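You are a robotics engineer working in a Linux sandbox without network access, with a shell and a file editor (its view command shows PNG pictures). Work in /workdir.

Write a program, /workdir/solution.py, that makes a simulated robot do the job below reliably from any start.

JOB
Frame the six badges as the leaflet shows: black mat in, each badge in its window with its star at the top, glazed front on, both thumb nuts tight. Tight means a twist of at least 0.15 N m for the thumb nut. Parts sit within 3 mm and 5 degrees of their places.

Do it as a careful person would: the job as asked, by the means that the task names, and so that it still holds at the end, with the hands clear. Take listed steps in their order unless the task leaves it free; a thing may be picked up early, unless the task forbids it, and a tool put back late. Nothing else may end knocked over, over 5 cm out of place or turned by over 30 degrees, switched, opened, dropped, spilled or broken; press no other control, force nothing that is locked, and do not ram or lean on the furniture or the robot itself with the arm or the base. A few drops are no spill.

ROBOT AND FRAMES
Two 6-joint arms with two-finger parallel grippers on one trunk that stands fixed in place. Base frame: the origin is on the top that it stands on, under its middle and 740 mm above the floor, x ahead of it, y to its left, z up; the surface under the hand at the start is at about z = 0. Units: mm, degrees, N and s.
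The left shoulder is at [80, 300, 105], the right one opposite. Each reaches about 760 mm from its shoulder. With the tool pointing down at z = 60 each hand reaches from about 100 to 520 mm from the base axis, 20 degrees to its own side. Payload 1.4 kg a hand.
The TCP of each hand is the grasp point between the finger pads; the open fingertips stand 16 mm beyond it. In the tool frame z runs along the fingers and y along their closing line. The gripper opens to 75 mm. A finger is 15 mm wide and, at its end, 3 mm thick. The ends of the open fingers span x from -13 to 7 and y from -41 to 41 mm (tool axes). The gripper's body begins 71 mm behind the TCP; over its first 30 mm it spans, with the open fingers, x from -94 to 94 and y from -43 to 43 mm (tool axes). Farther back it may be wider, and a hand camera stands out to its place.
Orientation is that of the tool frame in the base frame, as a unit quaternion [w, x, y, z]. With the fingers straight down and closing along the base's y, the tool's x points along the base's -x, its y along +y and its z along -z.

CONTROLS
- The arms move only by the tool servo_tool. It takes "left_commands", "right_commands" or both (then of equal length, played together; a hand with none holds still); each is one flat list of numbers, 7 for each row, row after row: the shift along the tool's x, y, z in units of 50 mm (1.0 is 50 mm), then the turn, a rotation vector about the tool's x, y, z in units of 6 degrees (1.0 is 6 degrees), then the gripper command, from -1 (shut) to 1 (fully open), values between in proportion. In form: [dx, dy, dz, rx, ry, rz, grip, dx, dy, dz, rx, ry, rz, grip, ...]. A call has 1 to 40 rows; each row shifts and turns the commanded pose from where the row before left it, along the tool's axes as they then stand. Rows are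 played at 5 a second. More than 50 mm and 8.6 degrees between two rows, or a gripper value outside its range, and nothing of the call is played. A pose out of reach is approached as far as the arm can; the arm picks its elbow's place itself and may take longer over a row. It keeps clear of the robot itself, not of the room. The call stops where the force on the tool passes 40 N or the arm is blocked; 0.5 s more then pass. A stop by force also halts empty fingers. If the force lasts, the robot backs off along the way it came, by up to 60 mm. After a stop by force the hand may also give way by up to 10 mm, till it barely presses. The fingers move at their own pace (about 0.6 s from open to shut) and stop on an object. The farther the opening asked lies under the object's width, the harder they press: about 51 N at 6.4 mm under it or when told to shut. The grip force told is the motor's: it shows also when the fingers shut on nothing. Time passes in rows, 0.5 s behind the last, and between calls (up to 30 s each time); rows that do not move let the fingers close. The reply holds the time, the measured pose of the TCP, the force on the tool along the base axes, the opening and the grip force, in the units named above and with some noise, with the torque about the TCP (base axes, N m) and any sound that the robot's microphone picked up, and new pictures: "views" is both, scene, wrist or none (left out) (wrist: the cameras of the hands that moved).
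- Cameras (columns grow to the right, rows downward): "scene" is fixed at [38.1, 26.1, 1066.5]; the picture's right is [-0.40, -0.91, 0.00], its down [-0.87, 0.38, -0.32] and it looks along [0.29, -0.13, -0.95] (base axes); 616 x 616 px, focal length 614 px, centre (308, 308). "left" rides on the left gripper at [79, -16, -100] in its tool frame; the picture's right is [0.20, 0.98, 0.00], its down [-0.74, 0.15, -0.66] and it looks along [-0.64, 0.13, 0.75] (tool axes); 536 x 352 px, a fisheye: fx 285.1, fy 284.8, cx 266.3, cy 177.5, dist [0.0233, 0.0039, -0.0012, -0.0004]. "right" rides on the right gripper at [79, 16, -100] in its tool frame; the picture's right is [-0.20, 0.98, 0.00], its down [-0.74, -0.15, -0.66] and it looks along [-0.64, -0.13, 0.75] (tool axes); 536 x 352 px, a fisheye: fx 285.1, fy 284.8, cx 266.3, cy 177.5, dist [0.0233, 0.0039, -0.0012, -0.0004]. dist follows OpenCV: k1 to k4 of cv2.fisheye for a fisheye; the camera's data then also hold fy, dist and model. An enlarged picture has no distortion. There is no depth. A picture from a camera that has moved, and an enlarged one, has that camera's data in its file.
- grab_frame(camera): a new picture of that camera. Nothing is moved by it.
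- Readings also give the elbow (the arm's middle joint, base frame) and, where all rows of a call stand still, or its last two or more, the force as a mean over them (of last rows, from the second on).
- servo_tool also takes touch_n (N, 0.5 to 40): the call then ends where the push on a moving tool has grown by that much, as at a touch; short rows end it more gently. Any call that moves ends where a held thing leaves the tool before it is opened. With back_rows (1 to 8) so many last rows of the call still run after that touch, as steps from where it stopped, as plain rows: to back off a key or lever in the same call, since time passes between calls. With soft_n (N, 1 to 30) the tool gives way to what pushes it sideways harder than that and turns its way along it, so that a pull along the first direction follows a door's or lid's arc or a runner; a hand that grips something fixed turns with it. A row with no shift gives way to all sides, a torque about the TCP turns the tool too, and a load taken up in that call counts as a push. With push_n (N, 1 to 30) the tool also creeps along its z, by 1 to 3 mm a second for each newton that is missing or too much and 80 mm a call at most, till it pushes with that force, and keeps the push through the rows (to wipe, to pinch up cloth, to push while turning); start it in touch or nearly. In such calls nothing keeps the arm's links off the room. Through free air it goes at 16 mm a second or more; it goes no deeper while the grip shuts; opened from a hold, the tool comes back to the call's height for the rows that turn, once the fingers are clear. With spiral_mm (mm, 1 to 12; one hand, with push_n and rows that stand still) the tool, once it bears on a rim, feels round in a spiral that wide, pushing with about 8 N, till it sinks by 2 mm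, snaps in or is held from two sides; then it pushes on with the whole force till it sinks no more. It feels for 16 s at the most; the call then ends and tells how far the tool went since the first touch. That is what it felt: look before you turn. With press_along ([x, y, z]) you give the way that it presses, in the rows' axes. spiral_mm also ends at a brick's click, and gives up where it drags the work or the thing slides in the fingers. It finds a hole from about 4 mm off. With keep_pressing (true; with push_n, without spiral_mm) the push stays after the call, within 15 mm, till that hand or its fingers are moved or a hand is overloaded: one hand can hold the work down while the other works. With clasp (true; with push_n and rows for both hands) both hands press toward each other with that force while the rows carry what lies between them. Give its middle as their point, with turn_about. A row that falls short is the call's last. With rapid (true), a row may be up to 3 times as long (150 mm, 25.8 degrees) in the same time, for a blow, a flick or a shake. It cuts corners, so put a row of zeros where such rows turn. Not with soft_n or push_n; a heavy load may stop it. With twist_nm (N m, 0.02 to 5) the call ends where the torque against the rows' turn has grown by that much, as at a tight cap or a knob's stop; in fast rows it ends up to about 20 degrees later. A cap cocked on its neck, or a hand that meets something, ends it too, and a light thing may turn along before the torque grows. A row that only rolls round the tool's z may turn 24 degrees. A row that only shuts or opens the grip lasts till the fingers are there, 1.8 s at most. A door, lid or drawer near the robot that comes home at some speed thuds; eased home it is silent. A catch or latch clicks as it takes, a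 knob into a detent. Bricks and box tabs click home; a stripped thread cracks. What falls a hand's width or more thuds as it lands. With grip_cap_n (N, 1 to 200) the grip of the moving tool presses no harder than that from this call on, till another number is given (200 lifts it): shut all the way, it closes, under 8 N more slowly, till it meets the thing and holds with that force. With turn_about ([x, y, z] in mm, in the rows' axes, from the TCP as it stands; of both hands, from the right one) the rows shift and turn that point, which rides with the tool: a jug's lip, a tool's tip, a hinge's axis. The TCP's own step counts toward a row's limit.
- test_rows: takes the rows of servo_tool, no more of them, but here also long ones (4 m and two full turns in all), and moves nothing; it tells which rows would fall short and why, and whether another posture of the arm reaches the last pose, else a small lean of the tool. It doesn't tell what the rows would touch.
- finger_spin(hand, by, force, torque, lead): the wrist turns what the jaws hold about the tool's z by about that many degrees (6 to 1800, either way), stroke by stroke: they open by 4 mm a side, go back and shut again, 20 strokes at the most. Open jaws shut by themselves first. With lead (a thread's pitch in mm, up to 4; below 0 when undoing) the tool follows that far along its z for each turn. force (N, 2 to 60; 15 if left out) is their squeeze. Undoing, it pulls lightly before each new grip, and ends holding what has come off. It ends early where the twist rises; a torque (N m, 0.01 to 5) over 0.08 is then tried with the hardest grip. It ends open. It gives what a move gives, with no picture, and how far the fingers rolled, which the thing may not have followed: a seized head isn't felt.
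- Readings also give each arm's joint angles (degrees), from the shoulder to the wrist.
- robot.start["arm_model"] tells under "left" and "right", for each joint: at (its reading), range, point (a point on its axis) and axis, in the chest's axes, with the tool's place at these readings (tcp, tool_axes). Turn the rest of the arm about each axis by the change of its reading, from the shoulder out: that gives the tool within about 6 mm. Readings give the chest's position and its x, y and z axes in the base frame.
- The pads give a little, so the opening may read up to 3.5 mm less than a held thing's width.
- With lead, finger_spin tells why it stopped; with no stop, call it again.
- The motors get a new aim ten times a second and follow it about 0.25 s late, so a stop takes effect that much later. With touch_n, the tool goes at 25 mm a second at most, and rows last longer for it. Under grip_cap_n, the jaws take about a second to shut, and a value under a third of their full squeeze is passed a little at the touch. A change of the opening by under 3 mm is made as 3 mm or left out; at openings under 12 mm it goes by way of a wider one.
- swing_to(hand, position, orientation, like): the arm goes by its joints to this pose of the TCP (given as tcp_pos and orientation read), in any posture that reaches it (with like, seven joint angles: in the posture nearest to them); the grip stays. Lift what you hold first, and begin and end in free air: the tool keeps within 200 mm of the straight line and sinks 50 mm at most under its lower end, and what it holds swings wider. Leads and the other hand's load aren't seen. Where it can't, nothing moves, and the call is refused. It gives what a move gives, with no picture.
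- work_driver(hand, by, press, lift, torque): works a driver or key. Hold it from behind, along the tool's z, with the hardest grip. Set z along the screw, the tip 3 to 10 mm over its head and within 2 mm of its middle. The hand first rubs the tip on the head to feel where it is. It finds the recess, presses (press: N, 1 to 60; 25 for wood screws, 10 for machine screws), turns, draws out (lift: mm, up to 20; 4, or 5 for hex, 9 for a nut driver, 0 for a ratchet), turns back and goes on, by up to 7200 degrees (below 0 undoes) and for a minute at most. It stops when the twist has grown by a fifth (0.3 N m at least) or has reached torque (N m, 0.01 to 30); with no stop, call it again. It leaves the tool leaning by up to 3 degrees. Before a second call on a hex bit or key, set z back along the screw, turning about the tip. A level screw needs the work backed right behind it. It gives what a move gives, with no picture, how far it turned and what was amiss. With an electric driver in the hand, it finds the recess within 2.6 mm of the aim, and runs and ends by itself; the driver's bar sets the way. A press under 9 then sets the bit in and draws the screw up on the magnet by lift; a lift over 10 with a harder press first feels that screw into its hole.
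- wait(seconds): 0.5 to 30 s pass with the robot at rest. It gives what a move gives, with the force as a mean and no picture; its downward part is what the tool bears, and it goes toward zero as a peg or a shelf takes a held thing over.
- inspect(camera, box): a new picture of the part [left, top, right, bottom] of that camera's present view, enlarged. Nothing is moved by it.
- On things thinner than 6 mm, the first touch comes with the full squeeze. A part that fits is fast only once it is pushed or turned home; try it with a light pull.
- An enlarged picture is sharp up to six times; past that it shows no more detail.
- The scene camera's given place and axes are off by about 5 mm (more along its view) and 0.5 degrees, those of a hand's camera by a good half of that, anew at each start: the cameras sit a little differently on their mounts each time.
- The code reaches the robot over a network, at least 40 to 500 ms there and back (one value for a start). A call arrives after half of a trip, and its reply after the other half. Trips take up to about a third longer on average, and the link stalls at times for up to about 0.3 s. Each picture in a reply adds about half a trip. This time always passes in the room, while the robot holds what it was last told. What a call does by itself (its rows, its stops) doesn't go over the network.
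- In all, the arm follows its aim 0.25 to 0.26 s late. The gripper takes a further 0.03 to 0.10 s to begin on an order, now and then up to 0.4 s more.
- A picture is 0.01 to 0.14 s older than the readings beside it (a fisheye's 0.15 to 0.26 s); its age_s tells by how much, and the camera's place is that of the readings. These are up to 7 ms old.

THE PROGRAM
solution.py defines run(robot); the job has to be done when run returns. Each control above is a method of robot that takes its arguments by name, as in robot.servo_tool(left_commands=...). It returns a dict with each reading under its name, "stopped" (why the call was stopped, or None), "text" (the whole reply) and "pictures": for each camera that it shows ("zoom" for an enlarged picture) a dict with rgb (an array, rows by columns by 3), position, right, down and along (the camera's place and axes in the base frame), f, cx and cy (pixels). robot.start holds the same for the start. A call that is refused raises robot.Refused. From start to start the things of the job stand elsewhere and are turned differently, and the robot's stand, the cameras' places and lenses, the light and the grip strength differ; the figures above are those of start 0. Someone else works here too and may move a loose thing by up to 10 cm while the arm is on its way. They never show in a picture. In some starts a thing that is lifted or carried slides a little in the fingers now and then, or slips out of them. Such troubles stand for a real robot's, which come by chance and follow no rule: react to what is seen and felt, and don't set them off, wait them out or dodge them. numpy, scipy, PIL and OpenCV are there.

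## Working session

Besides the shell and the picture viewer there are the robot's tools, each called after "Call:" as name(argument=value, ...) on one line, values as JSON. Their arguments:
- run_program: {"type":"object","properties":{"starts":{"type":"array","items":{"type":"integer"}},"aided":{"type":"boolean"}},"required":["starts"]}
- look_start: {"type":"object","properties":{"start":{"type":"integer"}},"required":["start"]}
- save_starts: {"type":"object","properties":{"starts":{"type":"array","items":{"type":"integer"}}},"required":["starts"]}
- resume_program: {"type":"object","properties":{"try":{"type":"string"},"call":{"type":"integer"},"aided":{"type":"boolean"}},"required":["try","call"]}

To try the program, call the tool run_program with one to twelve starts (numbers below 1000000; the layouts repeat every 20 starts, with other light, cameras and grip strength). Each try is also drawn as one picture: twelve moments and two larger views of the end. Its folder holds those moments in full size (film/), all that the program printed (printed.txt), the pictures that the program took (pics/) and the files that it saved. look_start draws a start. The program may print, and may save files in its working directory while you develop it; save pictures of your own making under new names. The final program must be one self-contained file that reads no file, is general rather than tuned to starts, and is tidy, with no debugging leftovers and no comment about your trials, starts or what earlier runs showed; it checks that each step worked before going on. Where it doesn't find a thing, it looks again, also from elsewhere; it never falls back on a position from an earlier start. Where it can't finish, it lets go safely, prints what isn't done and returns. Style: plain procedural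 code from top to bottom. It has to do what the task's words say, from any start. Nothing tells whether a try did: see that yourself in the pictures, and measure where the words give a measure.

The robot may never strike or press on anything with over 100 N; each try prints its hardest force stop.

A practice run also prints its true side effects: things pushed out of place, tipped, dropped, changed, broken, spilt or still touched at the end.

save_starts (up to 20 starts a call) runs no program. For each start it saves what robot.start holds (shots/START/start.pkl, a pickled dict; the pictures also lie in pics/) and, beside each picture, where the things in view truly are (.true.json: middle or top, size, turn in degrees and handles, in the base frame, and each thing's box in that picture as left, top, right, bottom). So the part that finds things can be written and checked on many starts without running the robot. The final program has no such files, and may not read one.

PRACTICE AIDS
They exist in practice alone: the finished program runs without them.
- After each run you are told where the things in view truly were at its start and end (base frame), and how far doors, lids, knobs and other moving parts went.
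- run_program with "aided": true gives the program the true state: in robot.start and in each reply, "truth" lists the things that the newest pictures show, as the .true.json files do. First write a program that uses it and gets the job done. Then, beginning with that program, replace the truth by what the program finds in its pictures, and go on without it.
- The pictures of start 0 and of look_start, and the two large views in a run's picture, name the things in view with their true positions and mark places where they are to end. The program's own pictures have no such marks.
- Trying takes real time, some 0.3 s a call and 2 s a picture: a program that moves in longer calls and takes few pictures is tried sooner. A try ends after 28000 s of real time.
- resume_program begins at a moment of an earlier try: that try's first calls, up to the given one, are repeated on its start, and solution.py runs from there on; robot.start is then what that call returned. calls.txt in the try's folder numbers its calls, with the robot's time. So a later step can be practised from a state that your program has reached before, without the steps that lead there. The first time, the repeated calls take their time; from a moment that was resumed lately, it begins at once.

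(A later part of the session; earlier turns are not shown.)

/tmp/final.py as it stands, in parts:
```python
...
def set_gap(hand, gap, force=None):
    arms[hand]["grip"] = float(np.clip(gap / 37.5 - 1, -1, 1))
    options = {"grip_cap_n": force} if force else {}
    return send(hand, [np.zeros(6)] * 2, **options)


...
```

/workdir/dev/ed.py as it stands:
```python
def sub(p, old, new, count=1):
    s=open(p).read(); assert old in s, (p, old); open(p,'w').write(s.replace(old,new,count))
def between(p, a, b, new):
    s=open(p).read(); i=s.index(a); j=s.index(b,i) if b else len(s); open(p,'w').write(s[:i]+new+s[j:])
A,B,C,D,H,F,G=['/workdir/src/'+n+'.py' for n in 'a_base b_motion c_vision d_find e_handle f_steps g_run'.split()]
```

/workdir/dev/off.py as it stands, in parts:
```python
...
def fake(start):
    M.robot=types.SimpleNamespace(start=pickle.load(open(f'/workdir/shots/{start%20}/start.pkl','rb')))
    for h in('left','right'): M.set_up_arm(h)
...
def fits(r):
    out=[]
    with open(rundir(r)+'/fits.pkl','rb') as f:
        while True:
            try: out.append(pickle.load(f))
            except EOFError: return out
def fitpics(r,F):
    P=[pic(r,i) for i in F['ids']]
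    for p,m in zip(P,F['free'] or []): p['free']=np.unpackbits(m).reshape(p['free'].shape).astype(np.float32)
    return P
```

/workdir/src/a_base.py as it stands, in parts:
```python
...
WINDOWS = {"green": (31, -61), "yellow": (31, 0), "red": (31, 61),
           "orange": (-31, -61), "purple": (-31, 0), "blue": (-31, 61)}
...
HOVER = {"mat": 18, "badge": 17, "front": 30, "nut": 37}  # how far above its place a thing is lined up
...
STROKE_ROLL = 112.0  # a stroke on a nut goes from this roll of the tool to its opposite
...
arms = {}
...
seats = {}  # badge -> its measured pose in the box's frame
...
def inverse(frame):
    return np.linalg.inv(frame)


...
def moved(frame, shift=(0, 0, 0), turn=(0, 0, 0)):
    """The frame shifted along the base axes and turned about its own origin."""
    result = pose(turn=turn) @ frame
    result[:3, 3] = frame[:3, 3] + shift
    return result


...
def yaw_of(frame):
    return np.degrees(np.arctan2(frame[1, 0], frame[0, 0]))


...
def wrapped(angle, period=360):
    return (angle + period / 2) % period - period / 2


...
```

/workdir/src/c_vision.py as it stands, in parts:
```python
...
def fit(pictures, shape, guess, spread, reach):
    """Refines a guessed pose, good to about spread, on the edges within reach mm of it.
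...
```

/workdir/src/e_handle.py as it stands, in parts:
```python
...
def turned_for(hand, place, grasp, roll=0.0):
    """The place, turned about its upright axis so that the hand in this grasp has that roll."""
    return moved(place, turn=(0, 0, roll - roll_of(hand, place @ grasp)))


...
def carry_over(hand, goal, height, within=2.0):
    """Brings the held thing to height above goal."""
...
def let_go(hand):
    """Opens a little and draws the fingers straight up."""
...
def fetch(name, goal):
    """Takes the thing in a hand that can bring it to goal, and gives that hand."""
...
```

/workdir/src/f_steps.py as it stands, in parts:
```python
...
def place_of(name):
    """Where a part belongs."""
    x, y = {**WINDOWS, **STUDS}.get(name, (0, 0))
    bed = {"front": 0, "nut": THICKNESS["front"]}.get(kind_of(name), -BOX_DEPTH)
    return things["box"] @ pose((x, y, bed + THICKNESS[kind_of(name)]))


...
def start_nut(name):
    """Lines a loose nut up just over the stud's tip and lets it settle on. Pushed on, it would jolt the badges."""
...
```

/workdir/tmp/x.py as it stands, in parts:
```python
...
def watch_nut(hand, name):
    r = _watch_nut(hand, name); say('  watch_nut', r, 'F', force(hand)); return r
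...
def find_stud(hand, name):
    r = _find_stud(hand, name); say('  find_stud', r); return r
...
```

```bash
cd /workdir/dev; python3 - <<'E'
from ed import *
between(F,'def start_nut(name):','def look_at_stud','''def start_nut(name):
    """Lines a loose nut up just over the stud's tip and lets it settle on. Pushed on, it would jolt the badges."""
    hand = fetch("nut", place_of(name))
    arm = arms[hand]
    carry_over(hand, turned_for(hand, place_of(name), inverse(arm["in hand"]), STROKE_ROLL), HOVER["nut"])
    offset = find_stud(hand, name)
    for attempt in range(8):
        goal = turned_for(hand, moved(place_of(name), offset), inverse(arm["in hand"]), STROKE_ROLL)
        carry_over(hand, goal, 11.3, 0.4)
        error = watch_nut(hand, name) - offset
        if np.linalg.norm(error[:2]) < 0.6 + 0.05 * attempt and error[2] < 12.3 + 0.1 * attempt:
            set_gap(hand, arm["gap"] + 3.1)  # barely open, the fingers guide the nut as it settles
            return let_go(hand)
    raise RuntimeError(f"the {name} could not be lined up with its stud")


''')
E
cat > t69.py <<'E'
from off import *
for r in sorted(glob.glob('/workdir/runs/03[567]_start*')+glob.glob('/workdir/runs/047_start*')):
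    fake(int(r.split('start')[1])); F=fits(r)
    D=[f for f in F if f['shape']=='display' and f['q']>.5]
    if not D: continue
    f=D[-1]; p=fitpics(r,f)[0]; out=[]; now=[]
    for n in WINDOWS:
        T,q=fit([p],'badge',f['T']@seats[n],(2,2,1,.5,.5,5),1.5)
        out.append(wrapped(yaw_of(inverse(f['T'])@T)-yaw_of(seats[n])) if q>.6 else np.nan); now.append(yaw_of(inverse(f['T'])@T) if q>.6 else np.nan)
    out=np.array(out)
    if np.nanmax(np.abs(out))>.6: print(r[-12:],out,np.array(now),len(D))
E
python3 t69.py
```

```text
035_start100 [-0.83 -0.51 -0.1  -1.26 -0.09 -0.1 ] [-0.76 -0.41  0.22 -1.13  1.06 -0.14] 4
035_start105 [-1.13 -0.14  0.11 -1.15  0.11  0.15] [ 0.34  0.25  0.34 -1.54  0.3   1.06] 4
035_start108 [-0.76 -0.21 -0.05 -1.07 -0.18 -0.15] [ 1.46 -0.39  0.34 -1.38 -0.58 -0.21] 6
035_start110 [-1.56 -0.89 -0.1  -1.43 -0.44 -0.2 ] [-1.77 -0.99  0.37 -1.55 -1.3  -0.12] 4
035_start112 [-1.12 -0.29 -0.1  -1.28 -0.18 -0.11] [-1.25 -2.47  0.25 -1.61  0.01  0.01] 6
035_start116 [-1.75 -0.62 -0.13 -1.78 -0.34 -0.07] [-2.14 -0.63 -0.16 -1.67 -0.49  1.8 ] 4
035_start117 [-1.21 -0.57 -0.11 -1.41 -0.14 -0.14] [-1.14 -0.15  0.35 -1.37  1.61 -0.21] 4
035_start118 [-0.61 -0.47 -0.12 -0.91 -0.19 -0.18] [-1.27  0.35  1.4   0.01  0.71  0.73] 4
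036_start121 [-1.69 -0.91 -0.17 -1.67 -0.   -0.06] [-2.04 -0.71 -0.35 -2.12 -0.75 -0.5 ] 4
036_start122 [-1.5  -0.66 -0.16 -1.63 -0.21 -0.15] [-2.49 -1.42 -0.53 -0.84  0.47 -0.34] 4
036_start123 [-1.36 -1.01 -0.17 -1.88 -0.47 -0.17] [-0.02 -1.15  0.51  0.87  0.1  -0.51] 6
036_start124 [-1.31 -0.1   0.15 -1.08  0.21  0.23] [ 0.43  0.21  0.46 -1.08  0.4   2.26] 4
036_start125 [-1.2  -0.59 -0.15 -1.45 -0.44 -0.16] [-0.8  -0.23  2.54 -1.12  0.   -0.12] 6
036_start126 [-1.34 -0.39 -0.07 -1.31 -0.15 -0.07] [-0.52 -0.36  0.76 -1.07  0.11  0.61] 4
036_start127 [-0.97 -0.49 -0.21 -0.98 -0.35 -0.18] [-0.98 -0.54 -0.07 -0.99 -0.2  -0.17] 4
036_start129 [-0.82 -0.11  0.07 -1.07 -0.13  0.1 ] [ 0.19  0.63  0.81 -1.23  0.25  0.32] 4
036_start131 [-0.94 -0.21 -0.1  -1.16 -0.15 -0.13] [-0.54 -2.8  -0.14 -1.62 -0.2  -0.09] 4
036_start132 [-1.29 -0.32 -0.09 -1.4  -0.06 -0.07] [-0.18  1.01  1.95 -1.31  0.25  0.14] 4
036_start133 [-1.83 -1.01 -0.25 -1.87 -0.48 -0.21] [-0.9   1.23  1.41  0.36 -0.63 -0.07] 4
036_start138 [-1.06 -0.18  0.16 -0.92  0.11  0.15] [-0.63 -0.28  0.57 -0.84  0.07 -0.06] 4
037_start140 [-1.57 -1.   -0.15 -1.78 -0.52 -0.16] [-3.37 -1.88 -0.98 -1.73 -0.38 -0.38] 4
037_start141 [-1.51 -0.66 -0.15 -1.72 -0.26 -0.04] [-3.56 -1.33  0.54 -2.01 -0.43 -0.28] 6
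037_start142 [-0.61 -0.49 -0.12 -0.81 -0.19 -0.2 ] [-1.18 -0.66 -0.06  0.16 -0.28 -0.61] 4
037_start143 [-0.61 -0.2  -0.01 -0.5  -0.02 -0.05] [ 0.66 -0.19  0.55 -0.55 -0.06  0.09] 6
037_start145 [-0.91 -0.46 -0.17 -1.18 -0.22 -0.16] [ 0.9  -0.03  0.46 -0.99  0.28  0.26] 6
037_start147 [-1.06 -0.51 -0.16 -1.3  -0.21 -0.22] [-1.68 -1.08  0.3  -1.66 -0.69  0.98] 4
037_start149 [  nan -1.56 -0.26   nan -1.06 -0.02] [  nan -1.69 -2.94   nan  0.21  0.3 ] 6
037_start151 [-1.77 -1.17 -0.23 -1.82 -0.65 -0.17] [-1.97 -2.27 -0.28 -2.16 -0.9  -0.56] 4
037_start152 [-0.68 -0.24 -0.1  -0.91 -0.04 -0.18] [ 1.09 -0.56 -0.25 -1.12 -0.99  0.07] 4
037_start153 [-1.87 -0.88 -0.1  -1.69 -0.26  0.02] [-1.98 -0.79 -2.37 -1.96 -0.53 -0.  ] 6
037_start157 [-1.04 -0.09 -0.12 -1.04 -0.06 -0.17] [-0.98 -1.18  0.06 -0.93 -0.15  0.06] 4
047_start160 [-0.59 -0.51 -0.12 -0.88 -0.22 -0.16] [-0.56 -0.57  0.03 -0.93 -0.24 -0.3 ] 6
047_start161 [-0.63 -0.15 -0.07 -0.74 -0.12 -0.14] [ 0.56 -0.24 -0.41 -1.03 -0.31 -0.52] 4
047_start162 [  nan -0.4   0.25 -1.25  0.06  0.22] [  nan -0.92  2.52 -0.89  0.03  0.87] 4
047_start163 [-0.81 -0.26 -0.11 -0.87 -0.31 -0.14] [-0.51 -0.08  0.04  0.74  0.32  0.22] 4
047_start165 [-1.56 -0.57  0.07 -1.46 -0.04  0.08] [-1.94 -2.96 -0.11 -1.83  0.29  0.1 ] 4
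047_start166 [-1.04 -0.49 -0.12 -1.19 -0.35 -0.11] [-0.15  0.41 -0.24 -1.27 -0.33  0.32] 4
047_start167 [-0.58 -0.19 -0.1  -0.86 -0.28 -0.12] [-0.4  -0.08 -0.43 -1.48 -0.47  0.04] 4
047_start169 [-1.97 -0.87  0.01 -1.83 -0.03  0.03] [-1.48 -1.01 -0.35 -2.81  1.01  0.65] 4
047_start170 [-0.72 -0.54 -0.23 -0.79 -0.51 -0.25] [-0.65 -1.36 -0.76 -0.83 -0.63  0.16] 6
047_start171 [-0.95 -0.45 -0.06 -1.16 -0.23 -0.03] [-1.1  -1.87  0.21 -1.08 -0.71  0.25] 4
```

```bash
cd /workdir; ls; wc -l src/*.py; cat dev/build.sh
```

```text
__pycache__
dev
pics
runs
shots
solution.py
src
start0
tmp
  216 src/a_base.py
  159 src/b_motion.py
  355 src/c_vision.py
  274 src/d_find.py
  321 src/e_handle.py
  226 src/f_steps.py
   63 src/g_run.py
 1614 total
#!/bin/bash
# build.sh [experiment.py]: program parts + hooks + experiment -> solution.py
cd /workdir; cat src/[a-z]_*.py dev/hooks.py $1 > solution.py; python3 -m py_compile solution.py && wc -l solution.py
```

```bash
cd /workdir; cat src/a_base.py src/b_motion.py
```

```text
"""Frames six badges in the shadow box: mat, badges, glazed front, two thumb nuts.

Units are mm and degrees. A pose is a 4 x 4 matrix in the base frame. A thing's own
frame lies in the middle of its top face, with z up and x toward the top of the picture.
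"""
import cv2
import numpy as np
from scipy.optimize import least_squares
from scipy.spatial.transform import Rotation

# The leaflet: the badges in the order of its steps, each with its window's place in the mat.
WINDOWS = {"green": (31, -61), "yellow": (31, 0), "red": (31, 61),
           "orange": (-31, -61), "purple": (-31, 0), "blue": (-31, 61)}
HUES = {"red": 358, "orange": 24, "yellow": 45, "green": 141, "blue": 220, "purple": 273}

# The kit.
FRAME_OUTER, FRAME_INNER, MAT_HALF = (85, 115), (65, 95), (64, 94)
BOX_TOP, BOX_DEPTH, CHAMFER = 27.0, 13.0, 1.5
STUD_Y, STUD_HEIGHT, STUD_RADIUS, PITCH = 105.0, 23.0, 3.0, 1.0
STUDS = {"left nut": (0, STUD_Y), "right nut": (0, -STUD_Y)}
WINDOW_RADIUS, BADGE_RADIUS = 23.0, 22.0
NUT_RADIUS, NUT_GRIP, COLLAR_RADIUS, BORE_RADIUS = 11.72, 9.4, 7.0, 3.2
RING_RADII, STAR_OFFSET, STAR_RADII = (17.4, 18.4), 7.2, (7.4, 2.8)
THICKNESS = {"box": 18.0, "front": 15.0, "mat": 3.0, "badge": 8.0, "nut": 14.0}
SIZES = {"box": 115, "front": 115, "mat": 94, "badge": 22, "nut": 12}  # from the middle to the end

# The robot.
SIDE, OTHER = {"left": 1, "right": -1}, {"left": "right", "right": "left"}
JOINTS = [0, 1, 3, 4, 5, 6]
FRICTION = np.array([0.5, 0.15, 1.2, 1.2, 1.1, 1.0])  # about how far each joint trails its aim
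FRICTION_PER_MM = np.array([0, 0.0043, 0, 0, 0, 0])  # the shoulder's grows with the reach
SAG = np.array([0, 0, 0.35, 0, 0, 0])
FINGERTIP, TRUNK_RADIUS = 16.0, 80.0
ROOMY = np.array([2, 2, 11, 7, 2, 2])  # how far the joints keep from their ends where the hand may as well lean
STRETCHED = 35.0  # with the elbow straighter than this, the hand cannot be placed exactly
UNCALIBRATED, CALIBRATED = (30, 30, 15, 4, 4, 6), (20, 20, 6, 1.5, 1.5, 6)  # how far off a first guess may be
# For each kind of thing: the opening with which to come down, its width in the grip, and the squeeze.
GRIPS = {"mat": (36, 18, 25), "badge": (57, 44, 25), "front": (40, 20, 50), "nut": (40, 24, 25)}
HOVER = {"mat": 18, "badge": 17, "front": 30, "nut": 37}  # how far above its place a thing is lined up
CLEAR_HEIGHT = 65.0  # above the studs and their nuts, the highest things on the board
STROKE_ROLL = 112.0  # a stroke on a nut goes from this roll of the tool to its opposite
NUDGES = [(0, 0), (0, 0), (0, 1.2), (0, -1.2), (1.2, 0), (-1.2, 0), (0, 0)]  # aims in turn at a stud
ASKEW = 15.0  # a badge or nut that leans more than this is first set upright
TWIST = 0.3  # N m; twice what the nuts need

robot = None
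arms = {}
things = {}  # name -> the pose in which it was last seen
seats = {}  # badge -> its measured pose in the box's frame
approaches = []  # (name, the tool's yaw) of each try to pick a thing up


# ---------------------------------------------------------------- poses

def pose(position=(0, 0, 0), turn=(0, 0, 0)):
    result = np.eye(4)
    result[:3, :3] = cv2.Rodrigues(np.radians(np.array(turn, float)))[0]
    result[:3, 3] = position
    return result


def inverse(frame):
    return np.linalg.inv(frame)


def carry(frame, points):
    return np.asarray(points, float) @ frame[:3, :3].T + frame[:3, 3]


def difference(to, start):
    """The shift and the turn, along the base axes, that lead from start to to."""
    turn = cv2.Rodrigues(to[:3, :3] @ start[:3, :3].T)[0].ravel()
    return np.r_[to[:3, 3] - start[:3, 3], np.degrees(turn)]


def moved(frame, shift=(0, 0, 0), turn=(0, 0, 0)):
    """The frame shifted along the base axes and turned about its own origin."""
    result = pose(turn=turn) @ frame
    result[:3, 3] = frame[:3, 3] + shift
    return result


def raised(frame, height):
    return moved(frame, (0, 0, height))


def yaw_of(frame):
    return np.degrees(np.arctan2(frame[1, 0], frame[0, 0]))


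def tilt_of(frame):
    return np.degrees(np.arccos(np.clip(frame[2, 2], -1, 1)))


def spun_like(frame, other):
    """The frame, turned about its own z to agree best with other."""
    turn = (inverse(frame) @ other)[:2, :2]
    return frame @ pose(turn=(0, 0, np.degrees(np.arctan2(turn[1, 0] - turn[0, 1], turn.trace()))))


def levelled(frame):
    return pose(frame[:3, 3], (0, 0, yaw_of(frame)))


def wrapped(angle, period=360):
    return (angle + period / 2) % period - period / 2


def heading(angle):
    return np.array([np.cos(np.radians(angle)), np.sin(np.radians(angle)), 0.0])


def hand_pose(tips, yaw, tilt=0.0):
    """The tool pointing down with its fingertips at tips. Its camera looks toward yaw,
    and the fingers point forward by tilt."""
    return pose(tips, (0, 0, yaw)) @ pose(turn=(0, 180 - tilt, 0)) @ pose((0, 0, -FINGERTIP))


def kind_of(name):
    return "badge" if name in WINDOWS else name.split()[-1]


# ---------------------------------------------------------------- the arms' geometry

def set_up_arm(hand):
    start = robot.start
    model, chest = start["arm_model"][hand], np.array(start["chest position"])
    axes = np.array(model["axis"])[JOINTS]
    u, _, vt = np.linalg.svd(np.array(model["tool_axes"]).T)
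    rest = pose(np.array(model["tcp"]) + chest)
    rest[:3, :3] = u @ vt
    at = np.array(model["at"])[JOINTS]
    limits = np.array(model["range"], float)[JOINTS]
    limits[2, 0] = STRETCHED
    mount = inverse(rest) @ camera_pose(start["pictures"][hand])
    arms[hand] = {
        "at": at, "range": limits, "rest": rest,
        "points": np.array(model["point"])[JOINTS] + chest,
        "axes": axes / np.linalg.norm(axes, axis=1)[:, None],
        "stated mount": mount, "mount": mount, "offsets": np.zeros(6), "base": np.eye(4),
        "joints": at, "slack": np.zeros(6), "friction": FRICTION, "grip": 1.0, "gap": start[hand + "_finger_gap"],
        "held": None, "in hand": None, "taken from": None, "parked": False,
        "spread": UNCALIBRATED}


def chain(hand, joints):
    """The tool's pose as the robot reads it at these joint angles, and its Jacobian."""
    arm, frame, axes, points = arms[hand], np.eye(4), [], []
    for axis, point, angle in zip(arm["axes"], arm["points"], joints - arm["at"]):
        axes.append(frame[:3, :3] @ axis)
        points.append(carry(frame, point))
        link = pose(turn=axis * angle)
        link[:3, 3] = point - link[:3, :3] @ point
        frame = frame @ link
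    frame = frame @ arm["rest"]
    shifts = np.radians(np.cross(axes, frame[:3, 3] - np.array(points)))
    return frame, np.hstack([shifts, axes]).T


def unchain(hand, frame, joints):
    """The joint angles at which the robot reads this pose, or None."""
    for _ in range(30):
        now, jacobian = chain(hand, joints)
        error = difference(frame, now)
        if np.abs(error).max() < 2e-3:
            return joints
        step = np.linalg.solve(jacobian.T @ jacobian + 1e-4 * np.eye(6), jacobian.T @ error)
        joints = joints + step * min(1.0, 25 / np.abs(step).max())
    return None


def tool(hand, joints=None):
    """Where the tool truly is, after calibration."""
    arm = arms[hand]
    return arm["base"] @ chain(hand, (arm["joints"] if joints is None else joints) + arm["offsets"])[0]


def bearing(hand, point):
    """The direction and the distance of a point from the arm's upright axis."""
    x, y = point[:2] - carry(arms[hand]["base"], arms[hand]["points"][0])[:2]
    return np.degrees(np.arctan2(y, x)), np.hypot(x, y)


def solve(hand, frame, margin=2.0):
    """The joint readings that truly bring the tool to this pose, or None if it is out of reach."""
    arm = arms[hand]
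    frame = inverse(arm["base"]) @ frame
    azimuth = np.degrees(np.arctan2(*(carry(frame, (0, 0, -150)) - arm["points"][0])[1::-1]))
    ahead, aside, up = frame[:3, 2] @ pose(turn=(0, 0, azimuth))[:3, :3]
    pitch, swing = np.degrees([np.arctan2(ahead, -up), np.arcsin(aside)])
    guess = np.array([azimuth * arm["axes"][0, 2], 25, 90, 65 - pitch, 90 + swing * arm["axes"][4, 0], 0])
    guess[5] = -yaw_of(inverse(chain(hand, guess)[0]) @ frame) * arm["axes"][5, 2]
    joints = unchain(hand, frame, guess)
    if joints is None:
        return None
    joints = joints - arm["offsets"]
    low, high = arm["range"].T
    return joints if np.all((joints > low + margin) & (joints < high - margin)) else None


def leeway(hand, frame):
    """How far the joints stay from their ends in this pose."""
    joints = solve(hand, frame)
    return 0 if joints is None else np.abs(arms[hand]["range"].T - joints).min()


def solve_leaning(hand, frame, margin=2.0):
    """As solve, but the fingers may point outward as far as the reach demands."""
    axis = heading(bearing(hand, frame[:3, 3])[0] - 90)
    for lean in range(41):
        joints = solve(hand, moved(frame, turn=axis * lean), margin)
        if joints is not None:
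            return joints
    raise RuntimeError(f"the {hand} hand cannot reach {frame[:3, 3].round()}")


# ---------------------------------------------------------------- moving

def take_readings(reply):
    for hand, arm in arms.items():
        w, *vector = reply[hand + "_orientation"]
        size = max(np.linalg.norm(vector), 1e-9)
        frame = pose(reply[hand + "_tcp_pos"], np.array(vector) / size * np.degrees(2 * np.arctan2(size, w)))
        read = np.array(reply[hand + "_joint angles"])[JOINTS]
        joints = unchain(hand, frame, read)
        arm["joints"] = read if joints is None else joints
        arm["gap"] = reply[hand + "_finger_gap"]
    return reply


def send(hand, rows, **options):
    for first in range(0, len(rows), 40):
        commands = [float(value) for row in rows[first:first + 40] for value in (*row, arms[hand]["grip"])]
        reply = take_readings(robot.servo_tool(**{hand + "_commands": commands}, **options))
        if reply["stopped"]:
            arms[hand]["slack"] = SAG / FRICTION
            break
    return reply


def aim_for(hand, joints):
    """The commanded pose under which the joints, trailing by their friction, stand at these angles."""
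    arm = arms[hand]
    reach = bearing(hand, carry(tool(hand, joints), (0, 0, -100)))[1]
    return chain(hand, joints - SAG + arm["slack"] * (arm["friction"] + FRICTION_PER_MM * reach))[0]


def follow(hand, path, **options):
    """Leads the joints through path."""
    arm, rows = arms[hand], []
    joints = arm["joints"]
    aim = aim_for(hand, joints)
    for goal in path:
        arm["slack"] = np.where(np.abs(goal - joints) > 0.01, np.sign(goal - joints), arm["slack"])
        step = difference(aim_for(hand, goal), aim)
        count = int(max(np.linalg.norm(step[:3]) / 48, np.linalg.norm(step[3:]) / 8.3)) + 1
        for _ in range(count):
            rows.append(np.r_[step[:3] @ aim[:3, :3] / 50, step[3:] @ aim[:3, :3] / 6] / count)
            aim = moved(aim, step[:3] / count, step[3:] / count)
        joints = goal
    arm["parked"] = False
    return send(hand, rows, **options)


def line(hand, start, end, stride, margin=2.0):
    """Joint angles along the straight way between two poses, stride mm apart."""
    step = difference(end, start)
    count = int(max(np.linalg.norm(step[:3]) / stride, np.linalg.norm(step[3:5]) / 5)) + 1
    return [solve_leaning(hand, moved(start, step[:3] * share, step[3:] * share), margin)
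            for share in np.linspace(0, 1, count + 1)[1:]]


def underhang(hand, frame):
    """How far the fingertips, or what they hold, reach below the TCP in this pose."""
    arm = arms[hand]
    points = [(-7, 0, FINGERTIP), (7, 0, FINGERTIP)]
    if arm["held"]:
        points = np.vstack([points, carry(arm["in hand"], np.vstack(solids(arm["held"])))])
    return frame[2, 3] - carry(frame, points)[:, 2].min()


def travel(hand, goal):
    """Goes to goal up, across and down, with the other hand out of the way."""
    if not arms[OTHER[hand]]["parked"]:
        park(OTHER[hand])
    go_over(hand, goal)


def go_over(hand, goal):
    start, margin = tool(hand), 2.0 if arms[hand]["held"] else ROOMY
    ends = [raised(frame, max(0, CLEAR_HEIGHT + underhang(hand, frame) - frame[2, 3])) for frame in (start, goal)]
    step = difference(goal, start)
    if np.linalg.norm(step[:2]) < 15 and np.linalg.norm(step[3:]) < 10:
        path = line(hand, start, goal, 8, margin)
    else:
        path = line(hand, start, ends[0], 12, margin)
        first, last = path[-1], solve_leaning(hand, ends[1], margin)
        count = int(max(np.linalg.norm(step[:2]) / 28, np.abs(last - first).max() / 7)) + 1
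        for share in np.linspace(0, 1, count + 1)[1:]:
            between = tool(hand, first + share * (last - first))
            between[:3, 3] = ends[0][:3, 3] + share * (ends[1][:3, 3] - ends[0][:3, 3])
            path.append(solve_leaning(hand, between, margin))
        path += line(hand, ends[1], goal, 12, margin)
    expect_free(follow(hand, path + path[-1:]))
    if np.linalg.norm(difference(tool(hand, path[-1]), tool(hand))[:3]) > 30:
        unwind(hand)
        raise RuntimeError(f"the {hand} hand did not arrive")


def unwind(hand):
    """Frees an arm that has lost touch with its aim, by sending its joints to a pose above where it stands."""
    joints = solve_leaning(hand, raised(tool(hand), 70), ROOMY)
    frame = chain(hand, joints)[0]
    orientation = np.roll(Rotation.from_matrix(frame[:3, :3]).as_quat(), 1)
    take_readings(robot.swing_to(hand=hand, position=frame[:3, 3].tolist(), orientation=orientation.tolist(),
                                 like=np.insert(joints, 2, 0).tolist()))


def expect_free(reply):
    if reply["stopped"]:
        raise RuntimeError(f"a move was stopped: {reply['stopped']}")


def park(hand):
    go_over(hand, hand_pose((270, SIDE[hand] * 390, 100), SIDE[hand] * 15))
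    arms[hand]["parked"] = True


def feel_friction(hand):
    """Rocks all joints to and fro. What they lose of each swing is twice the friction not yet allowed for."""
    arm, losses = arms[hand], []
    middle = arm["joints"]
    for side in (1, -1, 1, -1, 1, -1, 1):
        goal = middle + side * np.array([1, 1, -1, 1.5, 1.5, 1.5])
        expect_free(follow(hand, np.linspace(arm["joints"], goal, 9)[1:]))
        losses.append(np.sign(goal - middle) * (goal - arm["joints"]))
    arm["friction"] = arm["friction"] + np.clip(np.mean(losses[1:], 0) / 2, -0.5, 0.5)


def settle(hand, goal, within, tries, lever=0):
    """Brings the tool exactly to goal. Every joint backs off and comes in slowly from the side
    from which it will go on down, so that friction and backlash are the same each time."""
    arm = arms[hand]
    joints = solve_leaning(hand, goal, 3.0)
    down = np.linalg.solve(chain(hand, joints + arm["offsets"])[1], [0, 0, -1, 0, 0, 0])
    back = np.where(np.abs(down) > 0.02, np.sign(down), 1) * [0.8, 0.6, 0.7, 0.7, 0.8, 1.0]
    blocked = 0
    for attempt in range(tries):
        end = joints if attempt < 2 else (joints + arm["joints"]) / 2
        path = line(hand, tool(hand), tool(hand, end - back), 8)
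        expect_free(follow(hand, path + [end - back * share for share in (1, 0.9, 0.7, 0.5, 0.3, 0.15, 0.05, 0)]))
        error = difference(tool(hand, joints), tool(hand))
        blocked = blocked + 1 if attempt > 0 and error[2] < -3.5 else 0
        if blocked > 1:
            raise RuntimeError(f"something is in the way of the {hand} hand")
        if np.hypot(np.linalg.norm(error[:2]), lever * np.radians(error[5])) < within and abs(error[2]) < within + 1.2:
            break
    return error


def sink(hand, height, stride=2.0, **options):
    """Moves straight down (or up) until the TCP is at this height."""
    start = tool(hand)
    path = line(hand, start, raised(start, height - start[2, 3]), stride)
    for joints in path:
        joints[[0, 4, 5]] = arms[hand]["joints"][[0, 4, 5]]
    return follow(hand, path, **options)


def set_gap(hand, gap, force=None):
    arms[hand]["grip"] = float(np.clip(gap / 37.5 - 1, -1, 1))
    options = {"grip_cap_n": force} if force else {}
    return send(hand, [np.zeros(6)] * 2, **options)
```

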